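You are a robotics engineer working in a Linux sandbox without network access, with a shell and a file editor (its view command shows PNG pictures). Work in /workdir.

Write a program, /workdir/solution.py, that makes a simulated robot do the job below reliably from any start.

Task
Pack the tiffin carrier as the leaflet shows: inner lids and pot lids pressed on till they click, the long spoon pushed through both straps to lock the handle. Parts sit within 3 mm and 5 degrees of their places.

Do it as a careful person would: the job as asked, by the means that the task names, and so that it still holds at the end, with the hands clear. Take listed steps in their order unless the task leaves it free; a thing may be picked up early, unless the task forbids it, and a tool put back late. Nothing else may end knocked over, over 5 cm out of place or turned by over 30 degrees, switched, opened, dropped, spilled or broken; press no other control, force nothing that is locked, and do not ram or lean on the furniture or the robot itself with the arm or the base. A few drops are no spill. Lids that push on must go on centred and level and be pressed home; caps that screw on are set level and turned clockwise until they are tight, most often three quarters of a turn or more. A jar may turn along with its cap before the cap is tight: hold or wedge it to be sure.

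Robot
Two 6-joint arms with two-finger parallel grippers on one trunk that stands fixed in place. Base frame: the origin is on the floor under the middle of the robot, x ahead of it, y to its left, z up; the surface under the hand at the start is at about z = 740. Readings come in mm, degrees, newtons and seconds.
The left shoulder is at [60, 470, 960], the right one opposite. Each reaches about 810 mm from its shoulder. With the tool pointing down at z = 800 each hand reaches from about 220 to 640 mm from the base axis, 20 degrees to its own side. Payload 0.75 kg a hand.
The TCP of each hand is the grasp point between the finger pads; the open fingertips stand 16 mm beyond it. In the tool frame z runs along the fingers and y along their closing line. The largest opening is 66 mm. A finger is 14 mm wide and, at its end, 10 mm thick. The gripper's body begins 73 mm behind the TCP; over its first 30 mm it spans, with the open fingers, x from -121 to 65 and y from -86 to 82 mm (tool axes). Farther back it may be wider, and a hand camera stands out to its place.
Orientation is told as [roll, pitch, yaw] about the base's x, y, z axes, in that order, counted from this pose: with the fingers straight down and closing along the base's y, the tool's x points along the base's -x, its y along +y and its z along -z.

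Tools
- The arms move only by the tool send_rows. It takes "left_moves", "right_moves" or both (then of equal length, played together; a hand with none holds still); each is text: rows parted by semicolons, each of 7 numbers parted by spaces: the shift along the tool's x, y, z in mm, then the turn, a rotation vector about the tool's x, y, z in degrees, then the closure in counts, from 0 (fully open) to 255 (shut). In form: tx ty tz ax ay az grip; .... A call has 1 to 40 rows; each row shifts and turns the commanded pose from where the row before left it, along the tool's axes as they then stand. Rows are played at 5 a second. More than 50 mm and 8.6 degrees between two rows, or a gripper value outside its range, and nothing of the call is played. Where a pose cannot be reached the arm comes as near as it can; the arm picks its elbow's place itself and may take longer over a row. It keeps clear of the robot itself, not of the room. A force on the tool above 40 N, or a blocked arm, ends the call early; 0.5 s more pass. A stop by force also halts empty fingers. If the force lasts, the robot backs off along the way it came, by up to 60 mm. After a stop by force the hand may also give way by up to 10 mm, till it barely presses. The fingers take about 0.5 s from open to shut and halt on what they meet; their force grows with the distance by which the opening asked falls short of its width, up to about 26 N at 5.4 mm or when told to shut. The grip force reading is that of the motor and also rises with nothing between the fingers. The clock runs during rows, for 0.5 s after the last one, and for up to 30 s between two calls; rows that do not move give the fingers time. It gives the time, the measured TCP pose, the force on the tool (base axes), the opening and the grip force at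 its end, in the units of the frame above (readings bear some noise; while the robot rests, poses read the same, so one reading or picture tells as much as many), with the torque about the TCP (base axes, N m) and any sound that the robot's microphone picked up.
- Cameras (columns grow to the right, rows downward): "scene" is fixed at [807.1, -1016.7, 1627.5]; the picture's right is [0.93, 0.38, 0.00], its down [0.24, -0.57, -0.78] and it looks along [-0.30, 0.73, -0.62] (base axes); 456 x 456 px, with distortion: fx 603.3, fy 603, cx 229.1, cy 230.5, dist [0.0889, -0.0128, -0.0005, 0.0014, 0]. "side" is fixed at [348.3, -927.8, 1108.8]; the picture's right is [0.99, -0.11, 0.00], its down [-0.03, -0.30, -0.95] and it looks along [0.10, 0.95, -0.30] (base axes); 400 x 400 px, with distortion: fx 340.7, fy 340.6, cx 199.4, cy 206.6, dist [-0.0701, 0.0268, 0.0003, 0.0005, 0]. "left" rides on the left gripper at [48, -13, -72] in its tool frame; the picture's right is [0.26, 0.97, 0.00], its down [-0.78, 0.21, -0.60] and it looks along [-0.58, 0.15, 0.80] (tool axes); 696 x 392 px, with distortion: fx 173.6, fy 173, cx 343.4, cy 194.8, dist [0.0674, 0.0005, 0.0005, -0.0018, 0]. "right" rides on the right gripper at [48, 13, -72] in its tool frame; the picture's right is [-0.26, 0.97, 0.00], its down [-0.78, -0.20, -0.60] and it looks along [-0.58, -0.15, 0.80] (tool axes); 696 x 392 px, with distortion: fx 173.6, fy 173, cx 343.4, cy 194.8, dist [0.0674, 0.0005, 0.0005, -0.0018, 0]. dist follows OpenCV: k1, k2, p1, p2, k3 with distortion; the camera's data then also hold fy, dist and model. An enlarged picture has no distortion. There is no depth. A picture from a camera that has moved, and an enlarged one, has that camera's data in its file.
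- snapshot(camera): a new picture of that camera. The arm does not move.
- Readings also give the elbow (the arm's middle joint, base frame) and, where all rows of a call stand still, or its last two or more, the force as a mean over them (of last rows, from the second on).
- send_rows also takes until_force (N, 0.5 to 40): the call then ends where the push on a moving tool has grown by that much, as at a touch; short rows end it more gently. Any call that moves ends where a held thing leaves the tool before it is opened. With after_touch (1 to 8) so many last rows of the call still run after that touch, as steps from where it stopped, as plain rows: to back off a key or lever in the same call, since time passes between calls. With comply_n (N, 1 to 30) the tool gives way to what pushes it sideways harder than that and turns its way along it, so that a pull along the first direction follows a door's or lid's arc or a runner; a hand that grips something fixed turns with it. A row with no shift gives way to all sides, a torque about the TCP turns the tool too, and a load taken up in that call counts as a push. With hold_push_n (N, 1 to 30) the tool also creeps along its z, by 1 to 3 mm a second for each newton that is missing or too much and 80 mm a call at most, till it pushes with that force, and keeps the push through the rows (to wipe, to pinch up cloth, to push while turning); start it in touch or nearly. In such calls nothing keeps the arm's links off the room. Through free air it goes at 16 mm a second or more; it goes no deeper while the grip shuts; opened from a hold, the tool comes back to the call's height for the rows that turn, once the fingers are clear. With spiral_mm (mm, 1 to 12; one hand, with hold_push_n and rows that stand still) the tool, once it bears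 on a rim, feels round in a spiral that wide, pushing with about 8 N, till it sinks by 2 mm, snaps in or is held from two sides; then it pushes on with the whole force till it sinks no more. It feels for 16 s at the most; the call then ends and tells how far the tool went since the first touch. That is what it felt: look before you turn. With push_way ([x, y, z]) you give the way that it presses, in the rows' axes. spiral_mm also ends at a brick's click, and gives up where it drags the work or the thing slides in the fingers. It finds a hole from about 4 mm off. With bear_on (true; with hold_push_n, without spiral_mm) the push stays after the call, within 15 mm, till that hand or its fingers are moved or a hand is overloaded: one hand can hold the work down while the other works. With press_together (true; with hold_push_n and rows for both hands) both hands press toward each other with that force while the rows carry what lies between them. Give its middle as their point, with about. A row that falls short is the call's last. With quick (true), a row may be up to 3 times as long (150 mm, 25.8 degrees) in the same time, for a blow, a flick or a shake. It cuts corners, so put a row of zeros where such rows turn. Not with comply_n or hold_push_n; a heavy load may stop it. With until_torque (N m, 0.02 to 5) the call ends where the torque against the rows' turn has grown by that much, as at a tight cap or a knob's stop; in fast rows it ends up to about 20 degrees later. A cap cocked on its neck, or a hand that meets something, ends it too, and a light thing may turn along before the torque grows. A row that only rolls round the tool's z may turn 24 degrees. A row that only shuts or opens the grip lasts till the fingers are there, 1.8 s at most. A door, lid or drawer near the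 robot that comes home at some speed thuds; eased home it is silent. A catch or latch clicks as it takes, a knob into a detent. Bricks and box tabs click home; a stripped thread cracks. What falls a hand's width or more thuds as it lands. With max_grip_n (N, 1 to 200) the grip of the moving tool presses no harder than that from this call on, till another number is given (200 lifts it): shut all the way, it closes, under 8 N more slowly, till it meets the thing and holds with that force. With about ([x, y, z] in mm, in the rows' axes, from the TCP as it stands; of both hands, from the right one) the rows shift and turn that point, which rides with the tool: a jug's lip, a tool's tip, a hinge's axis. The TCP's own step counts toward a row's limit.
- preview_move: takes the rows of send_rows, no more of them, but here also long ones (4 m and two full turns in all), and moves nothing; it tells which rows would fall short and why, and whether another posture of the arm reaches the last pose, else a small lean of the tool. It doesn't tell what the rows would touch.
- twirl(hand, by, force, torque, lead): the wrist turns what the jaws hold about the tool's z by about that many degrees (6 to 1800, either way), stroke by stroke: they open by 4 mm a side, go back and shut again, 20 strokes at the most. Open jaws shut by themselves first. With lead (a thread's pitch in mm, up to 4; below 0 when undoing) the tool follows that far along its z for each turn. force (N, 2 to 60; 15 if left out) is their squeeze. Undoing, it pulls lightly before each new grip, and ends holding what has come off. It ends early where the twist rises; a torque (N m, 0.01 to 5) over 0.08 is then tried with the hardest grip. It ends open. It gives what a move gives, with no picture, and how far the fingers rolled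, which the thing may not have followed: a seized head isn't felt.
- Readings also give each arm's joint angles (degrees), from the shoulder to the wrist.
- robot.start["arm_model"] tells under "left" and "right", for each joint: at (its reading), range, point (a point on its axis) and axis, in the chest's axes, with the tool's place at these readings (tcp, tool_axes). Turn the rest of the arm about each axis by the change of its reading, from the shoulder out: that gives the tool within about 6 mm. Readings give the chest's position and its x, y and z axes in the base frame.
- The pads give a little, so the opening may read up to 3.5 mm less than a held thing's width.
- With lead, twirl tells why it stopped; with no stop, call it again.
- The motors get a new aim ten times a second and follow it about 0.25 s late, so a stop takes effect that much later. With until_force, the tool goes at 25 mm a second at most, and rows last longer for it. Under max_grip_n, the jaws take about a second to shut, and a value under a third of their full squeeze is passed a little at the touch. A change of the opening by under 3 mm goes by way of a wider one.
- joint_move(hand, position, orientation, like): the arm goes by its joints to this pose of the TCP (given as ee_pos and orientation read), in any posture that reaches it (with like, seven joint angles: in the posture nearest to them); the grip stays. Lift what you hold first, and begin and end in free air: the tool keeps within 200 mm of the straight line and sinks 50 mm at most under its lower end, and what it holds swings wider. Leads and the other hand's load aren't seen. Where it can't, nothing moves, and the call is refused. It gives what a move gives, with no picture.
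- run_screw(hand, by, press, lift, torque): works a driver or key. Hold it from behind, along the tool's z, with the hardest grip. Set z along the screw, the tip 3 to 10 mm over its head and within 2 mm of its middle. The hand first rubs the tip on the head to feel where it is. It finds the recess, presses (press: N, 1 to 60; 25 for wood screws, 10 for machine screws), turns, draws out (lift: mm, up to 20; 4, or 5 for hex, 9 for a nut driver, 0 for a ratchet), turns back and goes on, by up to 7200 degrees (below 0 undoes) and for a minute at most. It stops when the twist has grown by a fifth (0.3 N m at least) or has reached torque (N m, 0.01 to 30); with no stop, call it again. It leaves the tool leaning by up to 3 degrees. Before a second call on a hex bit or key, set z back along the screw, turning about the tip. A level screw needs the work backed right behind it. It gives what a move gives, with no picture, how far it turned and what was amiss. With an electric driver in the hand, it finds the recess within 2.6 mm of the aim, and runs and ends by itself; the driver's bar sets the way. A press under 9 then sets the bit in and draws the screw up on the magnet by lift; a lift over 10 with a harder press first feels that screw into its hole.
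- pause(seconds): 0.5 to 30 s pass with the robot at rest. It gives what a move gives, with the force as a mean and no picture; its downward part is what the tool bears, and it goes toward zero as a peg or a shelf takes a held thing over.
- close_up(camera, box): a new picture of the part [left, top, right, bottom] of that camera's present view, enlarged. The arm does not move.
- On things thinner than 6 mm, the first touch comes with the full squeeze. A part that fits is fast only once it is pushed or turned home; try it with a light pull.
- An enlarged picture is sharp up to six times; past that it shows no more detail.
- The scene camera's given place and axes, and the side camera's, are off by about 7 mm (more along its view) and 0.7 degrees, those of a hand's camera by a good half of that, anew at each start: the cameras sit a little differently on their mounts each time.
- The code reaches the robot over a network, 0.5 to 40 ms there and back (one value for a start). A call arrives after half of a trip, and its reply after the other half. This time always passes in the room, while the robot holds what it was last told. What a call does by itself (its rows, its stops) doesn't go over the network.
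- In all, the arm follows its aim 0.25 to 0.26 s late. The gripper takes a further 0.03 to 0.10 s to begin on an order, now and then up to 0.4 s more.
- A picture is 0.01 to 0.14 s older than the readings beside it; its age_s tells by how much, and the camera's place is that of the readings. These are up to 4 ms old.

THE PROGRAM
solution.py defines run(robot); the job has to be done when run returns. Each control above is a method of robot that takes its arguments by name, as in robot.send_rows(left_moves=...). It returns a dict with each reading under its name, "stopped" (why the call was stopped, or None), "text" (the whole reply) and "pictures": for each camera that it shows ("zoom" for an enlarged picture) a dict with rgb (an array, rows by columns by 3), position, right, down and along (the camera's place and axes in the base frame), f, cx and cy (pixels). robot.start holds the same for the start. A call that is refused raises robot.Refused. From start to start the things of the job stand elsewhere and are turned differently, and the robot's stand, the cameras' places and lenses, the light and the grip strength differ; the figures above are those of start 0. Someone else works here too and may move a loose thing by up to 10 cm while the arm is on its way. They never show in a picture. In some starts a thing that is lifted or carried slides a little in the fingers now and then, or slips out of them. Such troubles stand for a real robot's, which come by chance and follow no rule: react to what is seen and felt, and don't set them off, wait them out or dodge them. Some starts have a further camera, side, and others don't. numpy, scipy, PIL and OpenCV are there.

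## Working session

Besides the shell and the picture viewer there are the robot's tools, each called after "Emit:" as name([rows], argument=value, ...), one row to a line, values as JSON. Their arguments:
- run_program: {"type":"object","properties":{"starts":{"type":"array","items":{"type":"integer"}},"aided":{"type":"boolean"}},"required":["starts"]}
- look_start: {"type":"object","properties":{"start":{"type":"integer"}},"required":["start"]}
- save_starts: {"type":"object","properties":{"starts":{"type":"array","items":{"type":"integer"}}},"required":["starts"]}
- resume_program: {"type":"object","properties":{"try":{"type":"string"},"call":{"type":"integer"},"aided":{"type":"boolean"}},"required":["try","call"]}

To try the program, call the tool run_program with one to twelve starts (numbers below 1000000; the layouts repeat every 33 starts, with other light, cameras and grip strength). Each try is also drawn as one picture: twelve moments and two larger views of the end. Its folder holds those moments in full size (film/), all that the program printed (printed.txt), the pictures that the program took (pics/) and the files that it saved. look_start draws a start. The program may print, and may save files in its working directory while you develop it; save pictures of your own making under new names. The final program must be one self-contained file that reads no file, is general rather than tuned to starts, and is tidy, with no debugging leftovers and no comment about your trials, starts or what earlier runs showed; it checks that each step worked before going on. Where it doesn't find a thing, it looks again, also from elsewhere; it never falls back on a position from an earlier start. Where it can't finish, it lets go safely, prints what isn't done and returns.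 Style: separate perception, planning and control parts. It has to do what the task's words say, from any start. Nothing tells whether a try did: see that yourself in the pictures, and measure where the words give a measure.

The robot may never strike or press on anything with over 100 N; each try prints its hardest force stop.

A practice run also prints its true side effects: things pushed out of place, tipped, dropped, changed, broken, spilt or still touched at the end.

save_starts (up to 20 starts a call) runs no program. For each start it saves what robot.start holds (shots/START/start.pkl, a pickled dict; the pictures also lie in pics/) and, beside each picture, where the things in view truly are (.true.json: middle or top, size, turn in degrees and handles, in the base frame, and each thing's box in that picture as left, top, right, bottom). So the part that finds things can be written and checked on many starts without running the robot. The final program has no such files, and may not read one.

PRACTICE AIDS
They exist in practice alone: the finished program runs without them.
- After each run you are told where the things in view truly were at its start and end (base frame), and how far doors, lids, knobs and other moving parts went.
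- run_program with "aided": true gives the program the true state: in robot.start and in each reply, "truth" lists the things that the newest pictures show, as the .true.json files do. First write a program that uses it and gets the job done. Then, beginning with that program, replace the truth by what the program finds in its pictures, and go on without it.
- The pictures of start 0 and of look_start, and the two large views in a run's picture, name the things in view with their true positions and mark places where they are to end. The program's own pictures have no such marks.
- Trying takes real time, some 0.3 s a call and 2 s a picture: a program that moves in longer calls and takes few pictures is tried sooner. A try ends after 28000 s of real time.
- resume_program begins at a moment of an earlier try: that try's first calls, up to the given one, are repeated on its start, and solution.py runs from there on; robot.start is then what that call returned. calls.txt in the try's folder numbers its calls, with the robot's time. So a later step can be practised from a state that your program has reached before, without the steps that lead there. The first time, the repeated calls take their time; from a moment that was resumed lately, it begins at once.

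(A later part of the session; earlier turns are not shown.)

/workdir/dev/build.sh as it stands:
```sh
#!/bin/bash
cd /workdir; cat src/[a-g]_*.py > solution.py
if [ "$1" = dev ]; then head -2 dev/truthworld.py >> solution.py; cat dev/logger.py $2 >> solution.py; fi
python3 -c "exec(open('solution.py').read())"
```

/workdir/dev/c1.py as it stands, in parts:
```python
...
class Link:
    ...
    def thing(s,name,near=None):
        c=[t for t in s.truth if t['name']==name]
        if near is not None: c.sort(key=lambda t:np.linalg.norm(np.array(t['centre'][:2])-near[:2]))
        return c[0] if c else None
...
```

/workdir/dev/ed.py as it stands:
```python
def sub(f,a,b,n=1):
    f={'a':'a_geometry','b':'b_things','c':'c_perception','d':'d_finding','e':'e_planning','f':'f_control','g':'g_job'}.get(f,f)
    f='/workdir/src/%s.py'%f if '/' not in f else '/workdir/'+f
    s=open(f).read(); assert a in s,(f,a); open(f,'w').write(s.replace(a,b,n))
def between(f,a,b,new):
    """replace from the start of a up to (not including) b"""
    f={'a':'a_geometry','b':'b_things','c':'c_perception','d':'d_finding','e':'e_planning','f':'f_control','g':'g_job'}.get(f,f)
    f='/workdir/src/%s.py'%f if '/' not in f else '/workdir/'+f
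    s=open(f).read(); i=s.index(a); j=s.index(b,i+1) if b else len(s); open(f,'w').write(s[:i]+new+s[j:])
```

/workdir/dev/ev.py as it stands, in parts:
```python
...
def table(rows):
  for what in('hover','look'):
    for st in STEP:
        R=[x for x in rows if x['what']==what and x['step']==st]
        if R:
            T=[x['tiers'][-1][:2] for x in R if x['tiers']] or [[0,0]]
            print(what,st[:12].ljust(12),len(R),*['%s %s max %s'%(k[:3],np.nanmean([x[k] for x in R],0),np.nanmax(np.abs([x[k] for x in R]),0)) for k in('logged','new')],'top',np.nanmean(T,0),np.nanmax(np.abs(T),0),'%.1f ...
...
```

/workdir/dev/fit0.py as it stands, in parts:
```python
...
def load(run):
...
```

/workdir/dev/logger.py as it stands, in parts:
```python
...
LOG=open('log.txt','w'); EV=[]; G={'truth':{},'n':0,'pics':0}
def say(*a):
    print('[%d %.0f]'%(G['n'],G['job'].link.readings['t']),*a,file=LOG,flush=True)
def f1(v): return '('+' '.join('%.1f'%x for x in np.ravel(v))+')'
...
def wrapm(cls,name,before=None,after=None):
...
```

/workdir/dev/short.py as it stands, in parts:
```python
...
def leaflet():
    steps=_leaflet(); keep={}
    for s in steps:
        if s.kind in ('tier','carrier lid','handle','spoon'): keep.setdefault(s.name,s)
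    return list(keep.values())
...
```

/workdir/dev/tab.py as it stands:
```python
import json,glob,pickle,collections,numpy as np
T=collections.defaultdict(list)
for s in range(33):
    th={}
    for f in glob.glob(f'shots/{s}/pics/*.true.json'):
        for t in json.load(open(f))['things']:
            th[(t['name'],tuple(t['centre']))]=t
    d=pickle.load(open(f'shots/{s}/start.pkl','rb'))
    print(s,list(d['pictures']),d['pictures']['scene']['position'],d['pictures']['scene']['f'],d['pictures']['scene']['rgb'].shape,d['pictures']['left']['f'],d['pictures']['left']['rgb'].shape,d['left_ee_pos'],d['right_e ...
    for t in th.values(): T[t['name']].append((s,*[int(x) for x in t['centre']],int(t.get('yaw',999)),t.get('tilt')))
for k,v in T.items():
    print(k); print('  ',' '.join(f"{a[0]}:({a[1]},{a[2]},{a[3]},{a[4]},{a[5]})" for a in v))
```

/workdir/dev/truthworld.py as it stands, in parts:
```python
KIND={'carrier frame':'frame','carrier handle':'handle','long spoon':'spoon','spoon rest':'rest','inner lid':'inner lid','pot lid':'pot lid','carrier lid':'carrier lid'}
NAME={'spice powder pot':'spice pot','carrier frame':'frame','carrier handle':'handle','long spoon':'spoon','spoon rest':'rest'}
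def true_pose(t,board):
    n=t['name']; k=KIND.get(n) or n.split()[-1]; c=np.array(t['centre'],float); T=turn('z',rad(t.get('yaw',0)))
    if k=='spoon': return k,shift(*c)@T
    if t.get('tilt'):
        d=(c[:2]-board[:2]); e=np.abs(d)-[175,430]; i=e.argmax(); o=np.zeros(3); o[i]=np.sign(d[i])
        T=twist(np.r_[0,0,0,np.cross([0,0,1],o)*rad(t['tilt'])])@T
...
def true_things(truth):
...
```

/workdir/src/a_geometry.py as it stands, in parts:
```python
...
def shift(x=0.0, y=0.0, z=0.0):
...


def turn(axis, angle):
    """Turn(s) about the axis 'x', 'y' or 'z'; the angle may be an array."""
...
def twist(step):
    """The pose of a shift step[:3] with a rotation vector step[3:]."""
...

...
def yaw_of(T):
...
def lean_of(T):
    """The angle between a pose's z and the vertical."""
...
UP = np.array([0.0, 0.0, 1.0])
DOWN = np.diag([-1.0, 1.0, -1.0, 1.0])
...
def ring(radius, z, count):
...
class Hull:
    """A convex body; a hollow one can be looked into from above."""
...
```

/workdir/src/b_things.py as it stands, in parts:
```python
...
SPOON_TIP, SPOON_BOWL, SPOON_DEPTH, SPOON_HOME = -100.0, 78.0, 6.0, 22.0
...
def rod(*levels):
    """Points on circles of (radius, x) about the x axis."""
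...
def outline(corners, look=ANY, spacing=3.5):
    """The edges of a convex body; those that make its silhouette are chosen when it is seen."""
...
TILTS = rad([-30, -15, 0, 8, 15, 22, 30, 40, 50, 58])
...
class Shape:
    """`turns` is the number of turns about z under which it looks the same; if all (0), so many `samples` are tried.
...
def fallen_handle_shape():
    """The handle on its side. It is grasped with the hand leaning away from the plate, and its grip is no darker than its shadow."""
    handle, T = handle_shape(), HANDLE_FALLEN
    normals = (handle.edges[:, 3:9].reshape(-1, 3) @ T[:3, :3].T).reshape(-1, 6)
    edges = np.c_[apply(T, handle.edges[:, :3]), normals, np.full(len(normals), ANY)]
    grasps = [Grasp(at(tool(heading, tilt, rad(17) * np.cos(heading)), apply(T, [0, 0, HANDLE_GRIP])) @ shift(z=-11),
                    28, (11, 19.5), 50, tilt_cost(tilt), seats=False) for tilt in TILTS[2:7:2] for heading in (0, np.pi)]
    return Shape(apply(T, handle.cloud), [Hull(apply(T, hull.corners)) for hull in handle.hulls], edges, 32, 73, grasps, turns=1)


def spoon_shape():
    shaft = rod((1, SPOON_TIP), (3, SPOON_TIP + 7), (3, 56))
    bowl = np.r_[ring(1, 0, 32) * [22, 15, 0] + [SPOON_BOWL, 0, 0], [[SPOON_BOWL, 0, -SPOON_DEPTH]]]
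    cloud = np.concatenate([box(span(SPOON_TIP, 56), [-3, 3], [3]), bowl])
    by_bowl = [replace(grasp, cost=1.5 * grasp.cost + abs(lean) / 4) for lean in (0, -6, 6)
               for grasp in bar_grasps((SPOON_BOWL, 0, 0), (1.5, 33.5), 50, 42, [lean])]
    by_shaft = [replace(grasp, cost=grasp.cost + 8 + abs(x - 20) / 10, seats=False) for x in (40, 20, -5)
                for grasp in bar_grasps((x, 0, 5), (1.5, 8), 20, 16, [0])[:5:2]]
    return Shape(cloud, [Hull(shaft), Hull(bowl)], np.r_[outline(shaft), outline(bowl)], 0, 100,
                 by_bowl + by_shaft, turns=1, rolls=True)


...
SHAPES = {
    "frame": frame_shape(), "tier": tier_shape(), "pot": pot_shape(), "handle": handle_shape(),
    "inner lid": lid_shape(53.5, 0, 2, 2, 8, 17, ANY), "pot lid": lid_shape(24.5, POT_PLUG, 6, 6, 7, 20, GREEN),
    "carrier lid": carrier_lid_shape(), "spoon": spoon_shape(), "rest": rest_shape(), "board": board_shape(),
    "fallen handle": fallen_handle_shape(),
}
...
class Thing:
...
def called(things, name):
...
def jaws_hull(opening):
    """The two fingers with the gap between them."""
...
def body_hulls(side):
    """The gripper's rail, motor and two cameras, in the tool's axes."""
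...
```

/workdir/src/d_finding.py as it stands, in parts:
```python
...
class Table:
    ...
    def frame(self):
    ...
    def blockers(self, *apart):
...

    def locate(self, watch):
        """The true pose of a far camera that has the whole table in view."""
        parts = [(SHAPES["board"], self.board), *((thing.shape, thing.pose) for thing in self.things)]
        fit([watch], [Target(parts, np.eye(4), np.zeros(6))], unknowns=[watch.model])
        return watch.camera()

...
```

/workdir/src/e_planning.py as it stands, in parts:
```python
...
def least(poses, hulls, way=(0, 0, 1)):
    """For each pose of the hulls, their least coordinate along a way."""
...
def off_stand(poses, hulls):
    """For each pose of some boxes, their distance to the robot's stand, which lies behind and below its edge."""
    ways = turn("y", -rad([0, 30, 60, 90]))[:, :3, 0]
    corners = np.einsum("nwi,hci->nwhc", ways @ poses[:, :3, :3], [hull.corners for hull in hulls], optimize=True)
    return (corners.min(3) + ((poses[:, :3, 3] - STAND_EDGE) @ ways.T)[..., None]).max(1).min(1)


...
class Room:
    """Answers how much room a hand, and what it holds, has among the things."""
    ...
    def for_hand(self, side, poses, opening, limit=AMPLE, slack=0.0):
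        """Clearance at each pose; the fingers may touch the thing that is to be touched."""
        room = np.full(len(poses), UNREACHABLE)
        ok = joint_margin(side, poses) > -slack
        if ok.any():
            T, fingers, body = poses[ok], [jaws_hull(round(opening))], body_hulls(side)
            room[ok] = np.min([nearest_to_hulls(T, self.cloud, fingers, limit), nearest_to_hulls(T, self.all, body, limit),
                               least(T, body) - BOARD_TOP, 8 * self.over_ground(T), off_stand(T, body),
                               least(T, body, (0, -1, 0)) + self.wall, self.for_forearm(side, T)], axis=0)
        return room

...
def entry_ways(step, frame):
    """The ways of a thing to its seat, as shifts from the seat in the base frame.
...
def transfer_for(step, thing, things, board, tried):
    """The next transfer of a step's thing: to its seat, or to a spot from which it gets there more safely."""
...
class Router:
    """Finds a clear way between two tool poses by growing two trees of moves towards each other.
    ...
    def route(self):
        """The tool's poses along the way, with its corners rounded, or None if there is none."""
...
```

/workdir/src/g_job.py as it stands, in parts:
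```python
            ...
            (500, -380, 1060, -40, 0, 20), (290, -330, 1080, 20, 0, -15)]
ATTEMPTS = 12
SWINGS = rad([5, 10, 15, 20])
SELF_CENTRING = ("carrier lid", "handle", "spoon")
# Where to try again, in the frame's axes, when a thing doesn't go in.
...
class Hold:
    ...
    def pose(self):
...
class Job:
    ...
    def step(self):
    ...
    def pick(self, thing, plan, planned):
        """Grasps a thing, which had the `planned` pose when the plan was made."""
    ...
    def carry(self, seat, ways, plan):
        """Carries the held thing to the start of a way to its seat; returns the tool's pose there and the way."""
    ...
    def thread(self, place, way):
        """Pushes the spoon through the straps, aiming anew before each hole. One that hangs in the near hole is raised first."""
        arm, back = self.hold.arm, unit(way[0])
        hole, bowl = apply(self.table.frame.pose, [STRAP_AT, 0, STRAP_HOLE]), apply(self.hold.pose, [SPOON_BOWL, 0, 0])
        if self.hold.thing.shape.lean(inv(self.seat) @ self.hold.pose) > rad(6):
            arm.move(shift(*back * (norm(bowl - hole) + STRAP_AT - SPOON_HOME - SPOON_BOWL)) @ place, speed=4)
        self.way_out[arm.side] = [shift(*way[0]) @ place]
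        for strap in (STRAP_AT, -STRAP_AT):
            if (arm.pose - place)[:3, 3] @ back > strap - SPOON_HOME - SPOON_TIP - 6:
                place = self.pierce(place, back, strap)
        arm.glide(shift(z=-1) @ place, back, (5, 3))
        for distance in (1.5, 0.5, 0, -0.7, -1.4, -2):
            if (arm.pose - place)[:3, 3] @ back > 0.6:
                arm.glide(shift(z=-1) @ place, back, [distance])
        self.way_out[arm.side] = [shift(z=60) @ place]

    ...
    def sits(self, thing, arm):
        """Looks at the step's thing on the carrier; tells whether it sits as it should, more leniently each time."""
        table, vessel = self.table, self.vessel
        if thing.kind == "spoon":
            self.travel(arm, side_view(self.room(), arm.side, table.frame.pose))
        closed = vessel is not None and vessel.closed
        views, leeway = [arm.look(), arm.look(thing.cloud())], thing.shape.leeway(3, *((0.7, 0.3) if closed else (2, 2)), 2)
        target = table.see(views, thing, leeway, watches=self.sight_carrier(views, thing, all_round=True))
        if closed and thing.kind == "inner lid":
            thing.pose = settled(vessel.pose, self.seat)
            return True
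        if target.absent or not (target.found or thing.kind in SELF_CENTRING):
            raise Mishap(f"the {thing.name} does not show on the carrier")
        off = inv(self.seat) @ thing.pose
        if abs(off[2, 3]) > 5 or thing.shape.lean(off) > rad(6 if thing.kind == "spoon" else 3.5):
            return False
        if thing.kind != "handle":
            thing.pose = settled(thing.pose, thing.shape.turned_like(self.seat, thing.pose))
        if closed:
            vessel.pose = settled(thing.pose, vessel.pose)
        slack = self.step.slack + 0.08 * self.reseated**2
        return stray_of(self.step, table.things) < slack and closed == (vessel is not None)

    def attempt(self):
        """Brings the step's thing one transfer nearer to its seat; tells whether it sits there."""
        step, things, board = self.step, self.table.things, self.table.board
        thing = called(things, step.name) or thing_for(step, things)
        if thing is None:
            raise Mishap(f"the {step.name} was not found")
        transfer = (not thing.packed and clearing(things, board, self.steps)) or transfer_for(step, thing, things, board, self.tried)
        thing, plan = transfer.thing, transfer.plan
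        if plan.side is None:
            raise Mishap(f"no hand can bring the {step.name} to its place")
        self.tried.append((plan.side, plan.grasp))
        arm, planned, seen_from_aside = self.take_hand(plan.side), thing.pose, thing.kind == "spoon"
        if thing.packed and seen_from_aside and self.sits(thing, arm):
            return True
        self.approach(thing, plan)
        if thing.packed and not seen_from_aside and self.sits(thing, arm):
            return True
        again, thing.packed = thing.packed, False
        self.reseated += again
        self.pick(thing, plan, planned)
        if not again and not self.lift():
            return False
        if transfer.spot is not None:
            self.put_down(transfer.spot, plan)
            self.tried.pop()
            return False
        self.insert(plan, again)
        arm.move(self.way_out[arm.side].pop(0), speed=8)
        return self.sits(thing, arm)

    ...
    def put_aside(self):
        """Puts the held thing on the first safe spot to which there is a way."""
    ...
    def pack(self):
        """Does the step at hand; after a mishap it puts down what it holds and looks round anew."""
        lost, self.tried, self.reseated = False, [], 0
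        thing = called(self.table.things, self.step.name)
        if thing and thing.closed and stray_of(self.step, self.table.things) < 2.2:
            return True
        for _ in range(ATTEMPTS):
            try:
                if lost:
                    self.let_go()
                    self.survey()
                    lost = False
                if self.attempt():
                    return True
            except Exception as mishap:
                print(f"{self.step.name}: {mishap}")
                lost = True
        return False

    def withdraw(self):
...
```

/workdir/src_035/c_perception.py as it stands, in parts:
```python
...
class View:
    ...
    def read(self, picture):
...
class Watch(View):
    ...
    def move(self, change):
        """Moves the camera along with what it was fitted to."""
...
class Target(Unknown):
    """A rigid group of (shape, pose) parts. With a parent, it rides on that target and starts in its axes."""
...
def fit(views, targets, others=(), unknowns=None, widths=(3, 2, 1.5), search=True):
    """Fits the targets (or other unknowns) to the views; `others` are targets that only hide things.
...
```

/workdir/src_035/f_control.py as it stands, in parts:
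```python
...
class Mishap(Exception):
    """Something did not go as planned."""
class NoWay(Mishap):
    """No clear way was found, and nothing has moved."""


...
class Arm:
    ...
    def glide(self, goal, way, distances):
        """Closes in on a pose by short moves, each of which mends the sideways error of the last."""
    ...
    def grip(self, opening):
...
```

View /tmp/m.png

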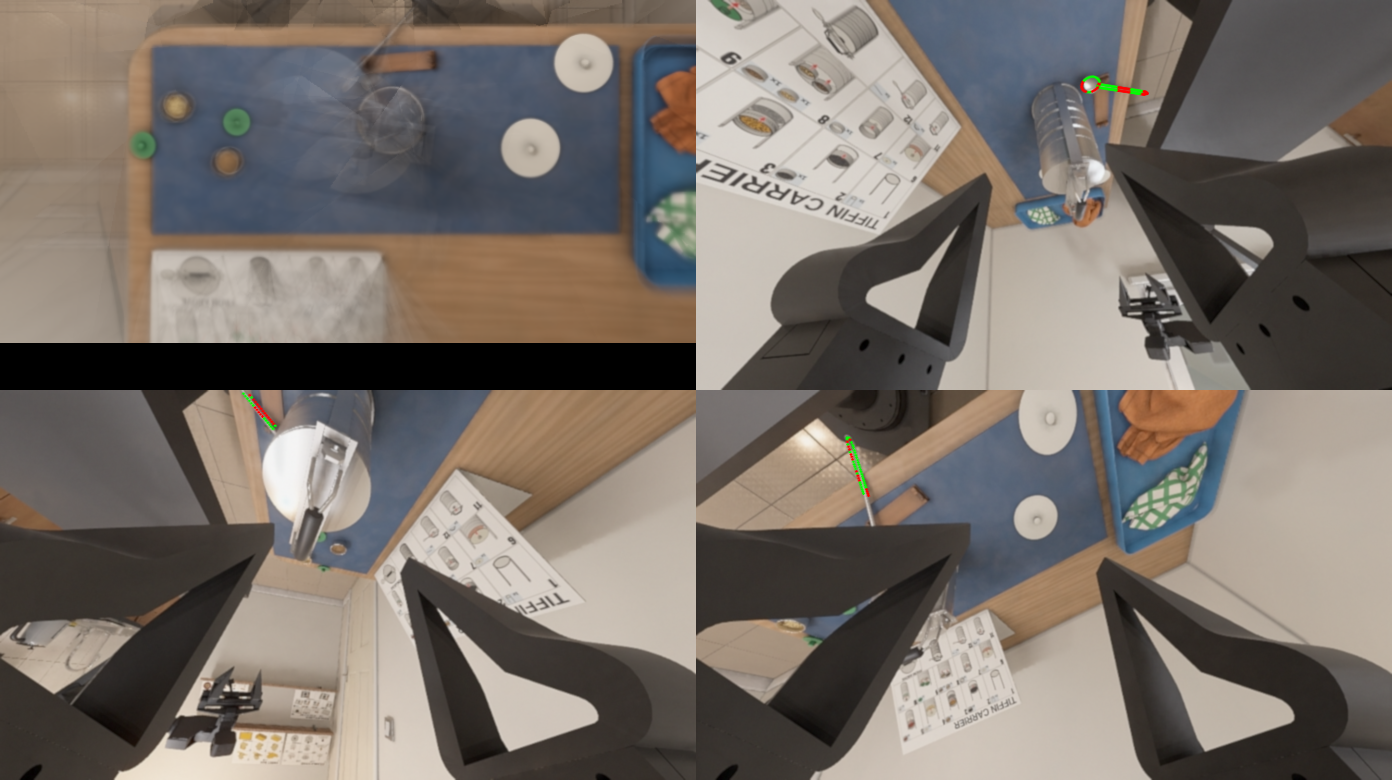

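```bash
cd /workdir; cp -r src src_036; cat > /tmp/e1.py <<'EOF'
exec(open('/workdir/dev/ed.py').read())
# bowl shape
sub('b','''def spoon_shape():
    shaft = rod((1, SPOON_TIP), (3, SPOON_TIP + 7), (3, 56))
    bowl = np.r_[ring(1, 0, 32) * [22, 15, 0] + [SPOON_BOWL, 0, 0], [[SPOON_BOWL, 0, -SPOON_DEPTH]]]
''','''def bowl_shape():
    """The spoon's bowl alone, in the spoon's axes."""
    bowl = np.r_[ring(1, 0, 32) * [22, 15, 0] + [SPOON_BOWL, 0, 0], [[SPOON_BOWL, 0, -SPOON_DEPTH]]]
    return Shape(bowl, [Hull(bowl)], outline(bowl), 0, 100, turns=1, rolls=True)


def spoon_shape():
    shaft, bowl = rod((1, SPOON_TIP), (3, SPOON_TIP + 7), (3, 56)), bowl_shape().cloud
''')
sub('b','''"fallen handle": fallen_handle_shape(),''','''"fallen handle": fallen_handle_shape(), "bowl": bowl_shape(),''')
sub('d','''    def locate(self, watch):''','''    def see_bowl(self, views, spoon, seat):
        """Finds by its bowl how far the spoon sticks out, if it lies in both holes near its seat; tells whether it does."""
        targets = [Target([(SHAPES["bowl"], np.eye(4))], shift(z=-1.6) @ seat @ turn("x", roll), [4, 1, 1, 6, 0, 0])
                   for roll in rad(np.arange(-79, 90, 22.5))]
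        for target in targets:
            fit(views, [target], self.blockers(spoon))
        best = max(targets, key=lambda target: target.agreement)
        found = best.found and best.agreement > 0.72
        if found:
            spoon.pose = best.pose()
        return found

    def locate(self, watch):''')
sub('g','''        if target.absent or not (target.found or thing.kind in SELF_CENTRING):
''','''        shows = target.found or (thing.kind in SELF_CENTRING and not target.absent)
        if not (thing.kind == "spoon" and table.see_bowl(views, thing, self.seat)) and not shows:
''')
sub('g','''SELF_CENTRING = ("carrier lid", "handle", "spoon")''','''SELF_CENTRING = ("carrier lid", "handle")
# How far the spoon goes on after the hand's last step.
SPOON_CREEP = 1.8''')
sub('g','''        arm.glide(shift(z=-1) @ place, back, (5, 3))
        for distance in (1.5, 0.5, 0, -0.7, -1.4, -2):
            if (arm.pose - place)[:3, 3] @ back > 0.6:
                arm.glide(shift(z=-1) @ place, back, [distance])
''','''        place = shift(*SPOON_CREEP * back - UP) @ place
        arm.glide(place, back, (5, 3))
        for distance in (1.5, 0.5, 0, -0.7, -1.4, -2):
            if (arm.pose - place)[:3, 3] @ back > 0.6:
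                arm.glide(place, back, [distance])
''')
# fingers against the stand
sub('e','''off_stand(T, body),
                               least(T, body, (0, -1, 0)) + self.wall''','''off_stand(T, body), off_stand(T, fingers),
                               least(T, body, (0, -1, 0)) + self.wall''')
sub('e','''"""For each pose of some boxes, their distance''','''"""For each pose of some like hulls, their distance''')
# giving up sooner
sub('f','''"""No clear way was found, and nothing has moved."""''','''"""No way to go on was found, and nothing has moved."""''')
sub('g','''raise Mishap(f"the {step.name} was not found")''','''raise NoWay(f"the {step.name} was not found")''')
sub('g','''raise Mishap(f"no hand can bring''','''raise NoWay(f"no hand can bring''')
sub('g','''        lost, self.tried, self.reseated = False, [], 0
''','''        lost, dead_ends, self.tried, self.reseated = False, 0, [], 0
''')
sub('g','''                lost = True
        return False
''','''                lost, dead_ends = True, (dead_ends + 1) * isinstance(mishap, NoWay)
                if dead_ends == DEAD_ENDS:
                    break
        return False
''')
sub('g','''ATTEMPTS = 12
''','''ATTEMPTS, DEAD_ENDS = 12, 4
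''')
EOF
python3 /tmp/e1.py && dev/build.sh && cat > /tmp/s3.py <<'EOF'
exec(open('/workdir/dev/rep.py').read())
st,board=pickle.load(open('/tmp/st229_1.pkl','rb')); things=[Thing(*x) for x in st]; step=leaflet()[4]; th=called(things,step.name)
tr=transfer_for(step,th,things,board,[]); p=tr.plan
print(p.side,p.rating,p.pick[:3,3],deg(yaw_of(p.pick@DOWN)),deg(lean_of(p.pick@DOWN)),'body',off_stand(p.pick[None],body_hulls(p.side)),'fingers',off_stand(p.pick[None],[jaws_hull(22)]),p.pick_way[0],tr.spot)
room=Room(things,board,held=th); load=(th.shape,inv(p.pick)@th.pose)
ro=Router(room,p.side,shift(z=38)@p.pick,shift(*p.place_way[0])@p.place,3,load).route(); print(np.array([(T@load[1])[:3,3] for T in ro]))
EOF
OMP_NUM_THREADS=1 python3 /tmp/s3.py
```

```text
right 30.589141285320807 [231.7  16.  803.4] -0.00860975984998659 8.59471787308359 body [22.8] fingers [16.8] [-12.   -0.1  79.1] None
[[237.3 -42.2 788.7]
 [240.8 -43.2 792.8]
 [244.3 -44.  796.9]
 [247.7 -44.4 800.9]
 [251.  -44.6 805. ]
 [254.2 -44.5 809. ]
 [257.2 -44.2 813.1]
 [260.1 -43.6 817.2]
 [262.9 -42.8 821.2]
 [265.4 -41.7 825.3]
 [267.8 -40.5 829.3]
 [269.9 -39.1 833.4]
 [271.8 -38.  837.6]
 [273.4 -37.5 841.8]
 [274.8 -37.4 846.2]
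 [276.1 -37.3 850.5]
 [277.3 -37.  854.8]
 [278.6 -36.5 859.1]
 [280.3 -35.5 863.2]
 [282.  -34.1 867.2]
 [283.6 -32.7 871.2]
 [285.  -31.3 875.2]
 [286.2 -29.8 879.2]
 [287.3 -28.3 883.1]]
```

```bash
cd /workdir; cat > /tmp/e2.py <<'EOF'
exec(open('/workdir/dev/ed.py').read())
sub('b','''seats=False) for tilt in TILTS[2:7:2] for heading in (0, np.pi)]''','''seats=False) for tilt in TILTS[2:9:2] for heading in (0, np.pi)]''')
EOF
python3 /tmp/e2.py; cat > dev/mini.py <<'EOF'

# ---------------- development: things are dropped on purpose, taken up again and put aside ----------------
def _plan_mini(j,r,robot):
    rnd=G['rnd']=np.random.default_rng(int(abs(sum(robot.start['left_ee_pos'])*10+sum(robot.start['right_ee_pos'])*1000)))
    by={s.name:s for s in leaflet()}; first=str(rnd.choice(['empty tier','empty tier','rasam tier','carrier lid']))
    j.steps=[by[first],by['handle'],by['spoon']]; G['drop']={first,'handle'}; print('forced',first,file=LOG)
wrapm(Job,'__init__',after=_plan_mini)
def clearing(*a): return None
class Done(BaseException): pass
def _insert(j,plan,again):
    h=j.hold; arm=h.arm; rnd=G['rnd']
    if j.step.name in G['drop']:
        G['drop'].remove(j.step.name)
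        if j.step.kind=='handle':
            axis=h.pose[:3,0]; P=shift(z=25)@arm.pose; c=P[:3,3]
            opts=[shift(*c)@twist(np.r_[0,0,0,rad(a)*axis])@shift(*-c)@P for a in (42,-42)]
            goal=max(opts,key=lambda T:j.room().for_hand(arm.side,T[None],30)[0]+rnd.random())
            arm.move(P,goal,speed=12); arm.grip(60); j.way_out[arm.side]=[shift(z=50)@P,]; j.hold=None
        else:
            place,way=j.carry(j.seat,entry_ways(j.step,j.table.frame.pose),plan)
            arm.move(shift(*way[0]*[1,1,0]*rnd.uniform(.85,1.1)+way[0]*UP+rnd.normal(size=3)*[0,15,0])@place); say('   FORCED DROP at',f1(h.pose[:3,3])); arm.grip(arm.width+30)
        raise Mishap('dropped on purpose')
    if j.step.kind!='spoon':
        h.taken_from=shift(0,-150 if arm.side=='right' else 150,0)@j.table.frame.pose
    j.put_aside(); raise Done()
Job.insert=_insert
_pack=Job.pack
def _pack_mini(j):
    try: r=_pack(j)
    except Done: r=True
    print(j.step.name,'recovered' if r else 'LOST'); G['mis']=0; G['texts']=[]; return True
Job.pack=_pack_mini
DEAD_ENDS=1
EOF
dev/build.sh dev dev/mini.py && echo built; python3 dev/tab.py 2>/dev/null | cut -c1-60 | head -40
```

```text
built
0 ['scene', 'right', 'left', 'side'] [  807.1 -1016.7  1627.
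1 ['scene', 'right', 'left', 'side'] [ 120.8 -871.3 1714.5] 
2 ['scene', 'right', 'left', 'side'] [ 874.2 -584.3 1580.9] 
3 ['scene', 'right', 'left', 'side'] [ 602.1 -545.9 1653.9] 
4 ['scene', 'right', 'left', 'side'] [ 443.3 -688.2 1433.8] 
5 ['scene', 'right', 'left', 'side'] [ -176.3 -1591.7  2269.
6 ['scene', 'right', 'left', 'side'] [ 770.7 -353.5 1726.6] 
7 ['scene', 'right', 'left', 'side'] [ 333.9 -594.6 1665.7] 
8 ['scene', 'right', 'left', 'side'] [  60.2 -590.4 1743.5] 
9 ['scene', 'right', 'left', 'side'] [ -323.5 -1662.4  2153.
10 ['scene', 'right', 'left', 'side'] [ -562.3 -1058.9  1922
11 ['scene', 'right', 'left', 'side'] [  52.7  654.  1719.7]
12 ['scene', 'right', 'left', 'side'] [ 746.1 -617.5 1599.1]
13 ['scene', 'right', 'left', 'side'] [ 577.2 -531.3 1671.3]
14 ['scene', 'right', 'left', 'side'] [-235.2 -976.1 2247. ]
15 ['scene', 'right', 'left', 'side'] [  48.6 -448.7 1711.5]
16 ['scene', 'right', 'left', 'side'] [ 724.1 -613.1 1590.4]
17 ['scene', 'right', 'left', 'side'] [ -564.9 -1040.6  1853
18 ['scene', 'right', 'left', 'side'] [ -442.7 -1644.3  2171
19 ['scene', 'right', 'left', 'side'] [-149.  -636.  1947.8]
20 ['scene', 'right', 'left', 'side'] [ 634.1 -729.4 1473.2]
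21 ['scene', 'right', 'left', 'side'] [ 786.2 -629.  1588.2]
22 ['scene', 'right', 'left', 'side'] [ 268.8 -769.2 1421.7]
23 ['scene', 'right', 'left', 'side'] [ 551.  -724.  1544.4]
24 ['scene', 'right', 'left', 'side'] [ 714.4  478.1 1709.9]
25 ['scene', 'right', 'left', 'side'] [ 820.  -585.7 1585.1]
26 ['scene', 'right', 'left', 'side'] [ 705.1 -585.4 1598.2]
27 ['scene', 'right', 'left', 'side'] [ 230.1 -696.9 1429.2]
28 ['scene', 'right', 'left', 'side'] [ 333.1  595.2 1711.2]
29 ['scene', 'right', 'left', 'side'] [ 142.8 -773.8 1515.9]
30 ['scene', 'right', 'left', 'side'] [ 792.1  516.4 1601.4]
31 ['scene', 'right', 'left', 'side'] [ 824.9 -839.8 1886.1]
32 ['scene', 'right', 'left', 'side'] [  176.9 -1070.8  1607
carrier frame
   0:(415,20,875,-90,0) 1:(465,120,875,-90,0) 2:(460,-27,875
rice tier
   0:(550,-140,777,-90,0) 1:(600,-40,777,-90,0) 2:(594,-188,
dal tier
   0:(585,168,777,100,0) 1:(707,269,774,146,8) 2:(596,132,77
rasam tier
```

```bash
cd /workdir; python3 dev/tab.py 2>/dev/null | grep -A1 "^carrier frame" | cut -c1-900
```

```text
carrier frame
   0:(415,20,875,-90,0) 1:(465,120,875,-90,0) 2:(460,-27,875,-90,0) 3:(415,20,875,-90,0) 4:(465,120,875,-90,0) 5:(465,70,875,-90,0) 6:(465,70,875,-90,0) 7:(465,20,875,-90,0) 8:(415,-80,875,-90,0) 9:(465,70,875,-90,0) 10:(465,-30,875,-90,0) 11:(415,70,875,-90,0) 12:(465,-30,875,-90,0) 13:(415,70,875,-90,0) 14:(411,-26,875,-89,0) 15:(465,-30,875,-90,0) 16:(415,20,875,-90,0) 17:(415,70,875,-90,0) 18:(415,-30,875,-90,0) 19:(465,70,875,-90,0) 20:(415,20,875,-90,0) 21:(415,-30,875,-90,0) 22:(422,78,875,82,0) 23:(426,-2,875,178,0) 24:(415,20,875,-90,0) 25:(415,20,875,-90,0) 26:(415,20,875,-90,0) 27:(415,70,875,-90,0) 28:(465,70,875,-90,0) 29:(415,20,875,-90,0) 30:(465,-30,875,-90,0) 31:(415,-30,875,-90,0) 32:(415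,70,875,-90,0)
```

Emit:
run_program(starts=[231,239,242,245,247,252,256,263], aided=true)

```text
start 231: the program ran to its end; ended at 782 s after 356 calls; force stops 0; side effects: tiffin rasam on the floor; picture: runs/037_start231/film.png
truly, at the start (base frame, mm): carrier frame middle [415.0, 20.0, 875.0], turned -90.0 degrees; rice tier middle [550.0, -140.0, 777.0], turned -90.0 degrees; dal tier middle [585.0, 168.0, 777.0], turned 100.0 degrees; rasam tier middle [633.0, 373.0, 777.0], turned 9.0 degrees; empty tier middle [400.0, -140.0, 777.0], turned -90.0 degrees; spice powder pot middle [515.0, -255.0, 762.0], turned -90.0 degrees; cashew pot middle [528.0, -404.0, 762.0], turned 162.0 degrees; carrier lid middle [570.0, 20.0, 764.0], turned -90.0 degrees; carrier handle middle [335.0, -280.0, 777.0], turned -90.0 degrees; long spoon middle [312.0, 28.0, 768.0], turned -90.0 degrees; inner lid middle [400.0, 180.0, 758.0], turned -90.0 degrees; inner lid middle [430.0, 393.0, 758.0], turned -3.0 degrees; pot lid middle [377.0, -415.0, 758.0], turned -106.0 degrees; pot lid middle [425.0, -255.0, 760.0], turned -90.0 degrees; orange t-shirt middle [389.0, 612.0, 778.0]; spoon rest middle [312.0, 45.0, 760.0], turned -90.0 degrees
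truly, at the end (base frame, mm): carrier frame middle [421.0, 62.0, 875.0], turned -82.0 degrees; rice tier middle [658.0, -84.0, 774.0], turned -80.0 degrees; dal tier middle [585.0, 168.0, 777.0], turned 100.0 degrees; rasam tier middle [529.0, 18.0, 86.0], turned 12.0 degrees; empty tier middle [462.0, -52.0, 777.0], turned -84.0 degrees; spice powder pot middle [515.0, -255.0, 762.0], turned -90.0 degrees; cashew pot middle [528.0, -404.0, 762.0], turned 162.0 degrees; carrier lid middle [570.0, 20.0, 764.0], turned -90.0 degrees; carrier handle middle [535.0, -130.0, 777.0], turned -149.0 degrees; long spoon middle [312.0, 29.0, 768.0], turned -89.0 degrees; inner lid middle [400.0, 180.0, 758.0], turned -90.0 degrees; inner lid middle [430.0, 393.0, 758.0], turned -3.0 degrees; pot lid middle [377.0, -416.0, 758.0], turned -106.0 degrees; pot lid middle [425.0, -255.0, 760.0], turned -90.0 degrees; orange t-shirt middle [389.0, 612.0, 778.0]
rasam tier: dropped on purpose
rasam tier: the rasam tier was not found
rasam tier LOST
handle: dropped on purpose
handle recovered
spoon recovered
The carrier is packed.

start 239: the program ran to its end; ended at 429 s after 188 calls; force stops 0; side effects: tiffin rasam is still touched; picture: runs/037_start239/film.png
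truly, at the start (base frame, mm): carrier frame middle [415.0, -80.0, 875.0], turned -90.0 degrees; rice tier middle [550.0, -240.0, 777.0], turned -90.0 degrees; dal tier middle [606.0, 73.0, 777.0], turned 143.0 degrees; rasam tier middle [550.0, 275.0, 777.0], turned 47.0 degrees; empty tier middle [400.0, -240.0, 777.0], turned -90.0 degrees; spice powder pot middle [540.0, -348.0, 762.0], turned 150.0 degrees; cashew pot middle [611.0, -507.0, 762.0], turned 72.0 degrees; carrier lid middle [570.0, -80.0, 764.0], turned -90.0 degrees; carrier handle middle [335.0, -380.0, 777.0], turned -90.0 degrees; long spoon middle [312.0, -72.0, 768.0], turned -90.0 degrees; inner lid middle [401.0, 110.0, 758.0], turned -95.0 degrees; inner lid middle [345.0, 273.0, 758.0], turned -27.0 degrees; pot lid middle [466.0, -500.0, 760.0], turned -49.0 degrees; pot lid middle [429.0, -344.0, 760.0], turned 6.0 degrees; spoon rest middle [312.0, -55.0, 760.0], turned -90.0 degrees; blue board middle [460.0, -80.0, 745.0], turned -90.0 degrees
truly, at the end (base frame, mm): carrier frame middle [415.0, -80.0, 875.0], turned -90.0 degrees; rice tier middle [550.0, -240.0, 777.0], turned -90.0 degrees; dal tier middle [606.0, 73.0, 777.0], turned 143.0 degrees; rasam tier middle [236.0, -62.0, 766.0], turned -12.0 degrees; empty tier middle [400.0, -240.0, 777.0], turned -90.0 degrees; spice powder pot middle [540.0, -348.0, 762.0], turned 150.0 degrees; cashew pot middle [611.0, -507.0, 762.0], turned 72.0 degrees; carrier lid middle [570.0, -80.0, 764.0], turned -90.0 degrees; carrier handle middle [318.0, -399.0, 777.0], turned -93.0 degrees; long spoon middle [343.0, -393.0, 753.0], turned -89.0 degrees; inner lid middle [401.0, 110.0, 758.0], turned -95.0 degrees; inner lid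 middle [345.0, 273.0, 758.0], turned -27.0 degrees; pot lid middle [466.0, -500.0, 760.0], turned -49.0 degrees; pot lid middle [429.0, -344.0, 760.0], turned 6.0 degrees; orange t-shirt middle [389.0, 512.0, 778.0]; blue plastic basin middle [495.0, 507.0, 765.0], turned -90.0 degrees
rasam tier: dropped on purpose
rasam tier: the rasam tier was not found
rasam tier LOST
handle: the handle was not found
handle LOST
spoon recovered
The carrier is packed.

start 242: the program ran to its end; ended at 408 s after 199 calls; force stops 0; side effects: none; picture: runs/037_start242/film.png
truly, at the start (base frame, mm): carrier frame middle [415.0, 70.0, 875.0], turned -90.0 degrees; rice tier middle [586.0, -98.0, 777.0], turned 2.0 degrees; dal tier middle [609.0, 221.0, 777.0], turned 1.0 degrees; rasam tier middle [640.0, 387.0, 776.0], turned 130.0 degrees; empty tier middle [400.0, -90.0, 777.0], turned -90.0 degrees; spice powder pot middle [515.0, -205.0, 762.0], turned -90.0 degrees; cashew pot middle [529.0, -276.0, 762.0], turned -163.0 degrees; carrier lid middle [570.0, 70.0, 764.0], turned -90.0 degrees; carrier handle middle [335.0, -230.0, 777.0], turned -90.0 degrees; long spoon middle [312.0, 78.0, 768.0], turned -90.0 degrees; inner lid middle [384.0, 274.0, 758.0], turned 59.0 degrees; inner lid middle [331.0, 446.0, 758.0], turned 173.0 degrees; pot lid middle [441.0, -336.0, 760.0], turned -91.0 degrees; pot lid middle [422.0, -216.0, 760.0], turned 15.0 degrees; spoon rest middle [312.0, 95.0, 760.0], turned -90.0 degrees; blue board middle [460.0, 70.0, 745.0], turned -90.0 degrees
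truly, at the end (base frame, mm): carrier frame middle [415.0, 70.0, 875.0], turned -90.0 degrees; rice tier middle [586.0, -98.0, 777.0], turned 2.0 degrees; dal tier middle [609.0, 221.0, 777.0], turned 1.0 degrees; rasam tier middle [640.0, 387.0, 776.0], turned 130.0 degrees; empty tier middle [400.0, -90.0, 777.0], turned -90.0 degrees; spice powder pot middle [515.0, -205.0, 762.0], turned -90.0 degrees; cashew pot middle [529.0, -276.0, 762.0], turned -164.0 degrees; carrier lid middle [479.0, 193.0, 764.0], turned -43.0 degrees; carrier handle middle [328.0, -231.0, 763.0], turned -91.0 degrees; long spoon middle [311.0, 76.0, 768.0], turned -90.0 degrees; inner lid middle [384.0, 274.0, 758.0], turned 59.0 degrees; inner lid middle [331.0, 446.0, 758.0], turned 172.0 degrees; pot lid middle [441.0, -336.0, 760.0], turned -91.0 degrees; pot lid middle [422.0, -216.0, 760.0], turned 14.0 degrees
carrier lid: dropped on purpose
carrier lid recovered
handle: dropped on purpose
handle: no hand can bring the handle to its place
handle LOST
spoon recovered
The carrier is packed.

start 245: the program ran to its end; ended at 695 s after 299 calls; force stops 0; side effects: tiffin handle on the floor; tiffin rasam is still touched; tiffin spoon is still touched; picture: runs/037_start245/film.png
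truly, at the start (base frame, mm): carrier frame middle [411.0, -26.0, 875.0], turned -89.0 degrees; rice tier middle [559.0, -193.0, 777.0], turned 101.0 degrees; dal tier middle [639.0, 150.0, 775.0], turned 88.0 degrees; rasam tier middle [531.0, 320.0, 777.0], turned 148.0 degrees; empty tier middle [399.0, -186.0, 777.0], turned -89.0 degrees; spice powder pot middle [516.0, -299.0, 762.0], turned -89.0 degrees; cashew pot middle [586.0, -432.0, 762.0], turned 134.0 degrees; carrier lid middle [566.0, -23.0, 764.0], turned -89.0 degrees; carrier handle middle [310.0, -273.0, 777.0], turned 91.0 degrees; long spoon middle [309.0, -20.0, 768.0], turned -89.0 degrees; inner lid middle [430.0, 124.0, 758.0], turned 176.0 degrees; inner lid middle [318.0, 290.0, 758.0], turned 68.0 degrees; pot lid middle [493.0, -405.0, 760.0], turned 66.0 degrees; pot lid middle [426.0, -301.0, 760.0], turned -89.0 degrees; spoon rest middle [308.0, -3.0, 760.0], turned -89.0 degrees; blue board middle [456.0, -25.0, 745.0], turned -89.0 degrees
truly, at the end (base frame, mm): carrier frame middle [411.0, -26.0, 875.0], turned -89.0 degrees; rice tier middle [559.0, -193.0, 777.0], turned 101.0 degrees; dal tier middle [639.0, 150.0, 775.0], turned 88.0 degrees; rasam tier middle [118.0, -19.0, 197.0], turned 68.0 degrees; empty tier middle [377.0, -187.0, 777.0], turned -113.0 degrees; spice powder pot middle [516.0, -299.0, 762.0], turned -89.0 degrees; cashew pot middle [586.0, -432.0, 762.0], turned 134.0 degrees; carrier lid middle [566.0, -23.0, 764.0], turned -89.0 degrees; carrier handle middle [105.0, -264.0, 13.0], turned -177.0 degrees; long spoon middle [303.0, -19.0, 803.0], turned -86.0 degrees; inner lid middle [430.0, 124.0, 758.0], turned 176.0 degrees; inner lid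 middle [318.0, 290.0, 758.0], turned 68.0 degrees; pot lid middle [493.0, -405.0, 760.0], turned 66.0 degrees; pot lid middle [426.0, -301.0, 760.0], turned -89.0 degrees; spoon rest middle [305.0, -5.0, 760.0], turned -89.0 degrees; blue board middle [456.0, -25.0, 745.0], turned -89.0 degrees
rasam tier: dropped on purpose
rasam tier: the rasam tier was not found
rasam tier LOST
handle: dropped on purpose
handle: the handle was not found
handle LOST
spoon: there is no free spot for the spoon
spoon: there is no free spot for the spoon
aborted

start 247: the program ran to its end; ended at 757 s after 332 calls; force stops 0; side effects: tiffin rasam is still touched; picture: runs/037_start247/film.png
truly, at the start (base frame, mm): carrier frame middle [415.0, 20.0, 875.0], turned -90.0 degrees; rice tier middle [550.0, -140.0, 777.0], turned -90.0 degrees; dal tier middle [653.0, 155.0, 775.0], turned 175.0 degrees; rasam tier middle [633.0, 362.0, 777.0], turned -25.0 degrees; empty tier middle [400.0, -140.0, 777.0], turned -90.0 degrees; spice powder pot middle [510.0, -245.0, 762.0], turned -162.0 degrees; cashew pot middle [386.0, -420.0, 759.0], turned -151.0 degrees; carrier lid middle [570.0, 20.0, 764.0], turned -90.0 degrees; carrier handle middle [335.0, -280.0, 777.0], turned -90.0 degrees; long spoon middle [312.0, 28.0, 768.0], turned -90.0 degrees; inner lid middle [400.0, 180.0, 758.0], turned -90.0 degrees; inner lid middle [445.0, 341.0, 758.0], turned -86.0 degrees; pot lid middle [425.0, -335.0, 760.0], turned -90.0 degrees; pot lid middle [425.0, -255.0, 760.0], turned -90.0 degrees; spoon rest middle [312.0, 45.0, 760.0], turned -90.0 degrees; blue board middle [460.0, 20.0, 745.0], turned -90.0 degrees
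truly, at the end (base frame, mm): carrier frame middle [413.0, 30.0, 875.0], turned -90.0 degrees; rice tier middle [640.0, -140.0, 777.0], turned -119.0 degrees; dal tier middle [656.0, 155.0, 774.0], turned 175.0 degrees; rasam tier middle [236.0, 6.0, 783.0], turned -110.0 degrees; empty tier middle [487.0, -58.0, 777.0], turned -108.0 degrees; spice powder pot middle [511.0, -245.0, 762.0], turned -162.0 degrees; cashew pot middle [386.0, -424.0, 758.0], turned -148.0 degrees; carrier lid middle [573.0, 22.0, 764.0], turned -91.0 degrees; carrier handle middle [527.0, -131.0, 777.0], turned -150.0 degrees; long spoon middle [318.0, 39.0, 769.0], turned -88.0 degrees; inner lid middle [401.0, 180.0, 758.0], turned -90.0 degrees; inner lid middle [446.0, 341.0, 758.0], turned -86.0 degrees; pot lid middle [426.0, -335.0, 760.0], turned -90.0 degrees; pot lid middle [427.0, -257.0, 760.0], turned -90.0 degrees; orange t-shirt middle [389.0, 612.0, 778.0]
rasam tier: dropped on purpose
rasam tier: the rasam tier was not found
rasam tier LOST
handle: dropped on purpose
handle recovered
spoon: the spoon was not found
spoon LOST
The carrier is packed.

start 252: the program ran to its end; ended at 1274 s after 554 calls; force stops 1, the hardest at 42 N; side effects: tiffin empty is still touched; picture: runs/037_start252/film.png
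truly, at the start (base frame, mm): carrier frame middle [415.0, -30.0, 875.0], turned -90.0 degrees; rice tier middle [550.0, -190.0, 777.0], turned -90.0 degrees; dal tier middle [631.0, 121.0, 777.0], turned 112.0 degrees; rasam tier middle [652.0, 300.0, 775.0], turned 126.0 degrees; empty tier middle [400.0, -190.0, 777.0], turned -90.0 degrees; spice powder pot middle [525.0, -294.0, 762.0], turned -150.0 degrees; cashew pot middle [362.0, -444.0, 762.0], turned 95.0 degrees; carrier lid middle [570.0, -30.0, 764.0], turned -90.0 degrees; carrier handle middle [335.0, -330.0, 777.0], turned -90.0 degrees; long spoon middle [312.0, -22.0, 768.0], turned -90.0 degrees; inner lid middle [400.0, 130.0, 758.0], turned -90.0 degrees; inner lid middle [423.0, 288.0, 758.0], turned -56.0 degrees; pot lid middle [457.0, -471.0, 756.0], turned 139.0 degrees; pot lid middle [425.0, -305.0, 760.0], turned -90.0 degrees; spoon rest middle [312.0, -5.0, 760.0], turned -90.0 degrees; blue board middle [460.0, -30.0, 745.0], turned -90.0 degrees
truly, at the end (base frame, mm): carrier frame middle [422.0, -33.0, 875.0], turned -83.0 degrees; rice tier middle [550.0, -190.0, 777.0], turned -90.0 degrees; dal tier middle [631.0, 121.0, 777.0], turned 112.0 degrees; rasam tier middle [653.0, 300.0, 775.0], turned 126.0 degrees; empty tier middle [232.0, -54.0, 774.0], turned -30.0 degrees; spice powder pot middle [525.0, -294.0, 762.0], turned -151.0 degrees; cashew pot middle [362.0, -444.0, 762.0], turned 95.0 degrees; carrier lid middle [570.0, -30.0, 764.0], turned -90.0 degrees; carrier handle middle [415.0, -188.0, 777.0], turned -89.0 degrees; long spoon middle [314.0, -24.0, 768.0], turned -90.0 degrees; inner lid middle [400.0, 130.0, 758.0], turned -90.0 degrees; inner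 lid middle [423.0, 288.0, 758.0], turned -56.0 degrees; pot lid middle [457.0, -472.0, 756.0], turned 139.0 degrees; pot lid middle [425.0, -305.0, 760.0], turned -90.0 degrees; orange t-shirt middle [389.0, 562.0, 778.0]
empty tier: dropped on purpose
empty tier: the empty tier was not found
empty tier LOST
handle: dropped on purpose
handle recovered
spoon: the right hand doesn't get where it was sent
spoon: the right hand doesn't get where it was sent
spoon: stopped in row 4 (right hand): the force on the tool passed its limit at 42 N (the readings are from after the stop); the commanded pose is now the measured one
spoon recovered
The carrier is packed.

start 256: the program ran to its end; ended at 765 s after 335 calls; force stops 0; side effects: none; picture: runs/037_start256/film.png
truly, at the start (base frame, mm): carrier frame middle [415.0, 20.0, 875.0], turned -90.0 degrees; rice tier middle [550.0, -140.0, 777.0], turned -90.0 degrees; dal tier middle [607.0, 180.0, 777.0], turned 93.0 degrees; rasam tier middle [597.0, 373.0, 777.0], turned 112.0 degrees; empty tier middle [400.0, -140.0, 777.0], turned -90.0 degrees; spice powder pot middle [594.0, -246.0, 762.0], turned -168.0 degrees; cashew pot middle [587.0, -403.0, 762.0], turned -162.0 degrees; carrier lid middle [570.0, 20.0, 764.0], turned -90.0 degrees; carrier handle middle [318.0, -294.0, 777.0], turned -78.0 degrees; long spoon middle [312.0, 28.0, 768.0], turned -90.0 degrees; inner lid middle [419.0, 194.0, 758.0], turned -113.0 degrees; inner lid middle [368.0, 346.0, 758.0], turned 13.0 degrees; pot lid middle [432.0, -367.0, 760.0], turned -132.0 degrees; pot lid middle [425.0, -255.0, 760.0], turned -90.0 degrees; spoon rest middle [312.0, 45.0, 760.0], turned -90.0 degrees; blue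 board middle [460.0, 20.0, 745.0], turned -90.0 degrees
truly, at the end (base frame, mm): carrier frame middle [415.0, 20.0, 875.0], turned -90.0 degrees; rice tier middle [550.0, -140.0, 777.0], turned -90.0 degrees; dal tier middle [607.0, 180.0, 777.0], turned 93.0 degrees; rasam tier middle [293.0, 15.0, 784.0], turned 67.0 degrees; empty tier middle [400.0, -140.0, 777.0], turned -90.0 degrees; spice powder pot middle [594.0, -246.0, 762.0], turned -168.0 degrees; cashew pot middle [587.0, -403.0, 762.0], turned -162.0 degrees; carrier lid middle [570.0, 20.0, 764.0], turned -90.0 degrees; carrier handle middle [308.0, -297.0, 763.0], turned -78.0 degrees; long spoon middle [339.0, 23.0, 768.0], turned -93.0 degrees; inner lid middle [419.0, 194.0, 758.0], turned -113.0 degrees; inner lid middle [368.0, 346.0, 758.0], turned 13.0 degrees; pot lid middle [432.0, -367.0, 760.0], turned -132.0 degrees; pot lid middle [425.0, -255.0, 760.0], turned -90.0 degrees; orange t-shirt middle [388.0, 612.0, 778.0]
rasam tier: the rasam tier is not in the fingers
rasam tier: stopped in row 1 (left hand): the held thing left the tool; the commanded pose is now the measured one
rasam tier: dropped on purpose
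rasam tier: the rasam tier was not found
rasam tier LOST
handle: dropped on purpose
handle: no hand can bring the handle to its place
handle LOST
spoon: the spoon was not found
spoon LOST
The carrier is packed.

start 263: the program ran to its end; ended at 602 s after 275 calls; force stops 0; side effects: none; picture: runs/037_start263/film.png
truly, at the start (base frame, mm): carrier frame middle [415.0, 70.0, 875.0], turned -90.0 degrees; rice tier middle [560.0, -157.0, 777.0], turned 174.0 degrees; dal tier middle [583.0, 246.0, 777.0], turned -91.0 degrees; rasam tier middle [545.0, 413.0, 777.0], turned -79.0 degrees; empty tier middle [400.0, -90.0, 777.0], turned -90.0 degrees; spice powder pot middle [294.0, -93.0, 762.0], turned -28.0 degrees; cashew pot middle [592.0, -356.0, 762.0], turned 92.0 degrees; carrier lid middle [570.0, 70.0, 764.0], turned -90.0 degrees; carrier handle middle [313.0, -272.0, 777.0], turned 117.0 degrees; long spoon middle [312.0, 78.0, 768.0], turned -90.0 degrees; inner lid middle [426.0, 256.0, 758.0], turned 148.0 degrees; inner lid middle [350.0, 405.0, 758.0], turned 11.0 degrees; pot lid middle [535.0, -278.0, 760.0], turned -29.0 degrees; pot lid middle [425.0, -205.0, 760.0], turned -90.0 degrees; spoon rest middle [312.0, 95.0, 760.0], turned -90.0 degrees; blue board middle [460.0, 70.0, 745.0], turned -90.0 degrees
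truly, at the end (base frame, mm): carrier frame middle [415.0, 70.0, 875.0], turned -90.0 degrees; rice tier middle [560.0, -157.0, 777.0], turned 174.0 degrees; dal tier middle [583.0, 246.0, 777.0], turned -92.0 degrees; rasam tier middle [545.0, 413.0, 777.0], turned -79.0 degrees; empty tier middle [400.0, -90.0, 777.0], turned -90.0 degrees; spice powder pot middle [294.0, -93.0, 762.0], turned -29.0 degrees; cashew pot middle [592.0, -356.0, 762.0], turned 92.0 degrees; carrier lid middle [558.0, 102.0, 764.0], turned -12.0 degrees; carrier handle middle [305.0, -277.0, 763.0], turned 116.0 degrees; long spoon middle [312.0, 78.0, 768.0], turned -90.0 degrees; inner lid middle [426.0, 256.0, 758.0], turned 148.0 degrees; inner lid middle [350.0, 405.0, 758.0], turned 11.0 degrees; pot lid middle [535.0, -278.0, 760.0], turned -29.0 degrees; pot lid middle [425.0, -205.0, 760.0], turned -90.0 degrees
carrier lid: dropped on purpose
carrier lid recovered
handle: dropped on purpose
handle: max() iterable argument is empty
handle: max() iterable argument is empty
handle: max() iterable argument is empty
aborted
```

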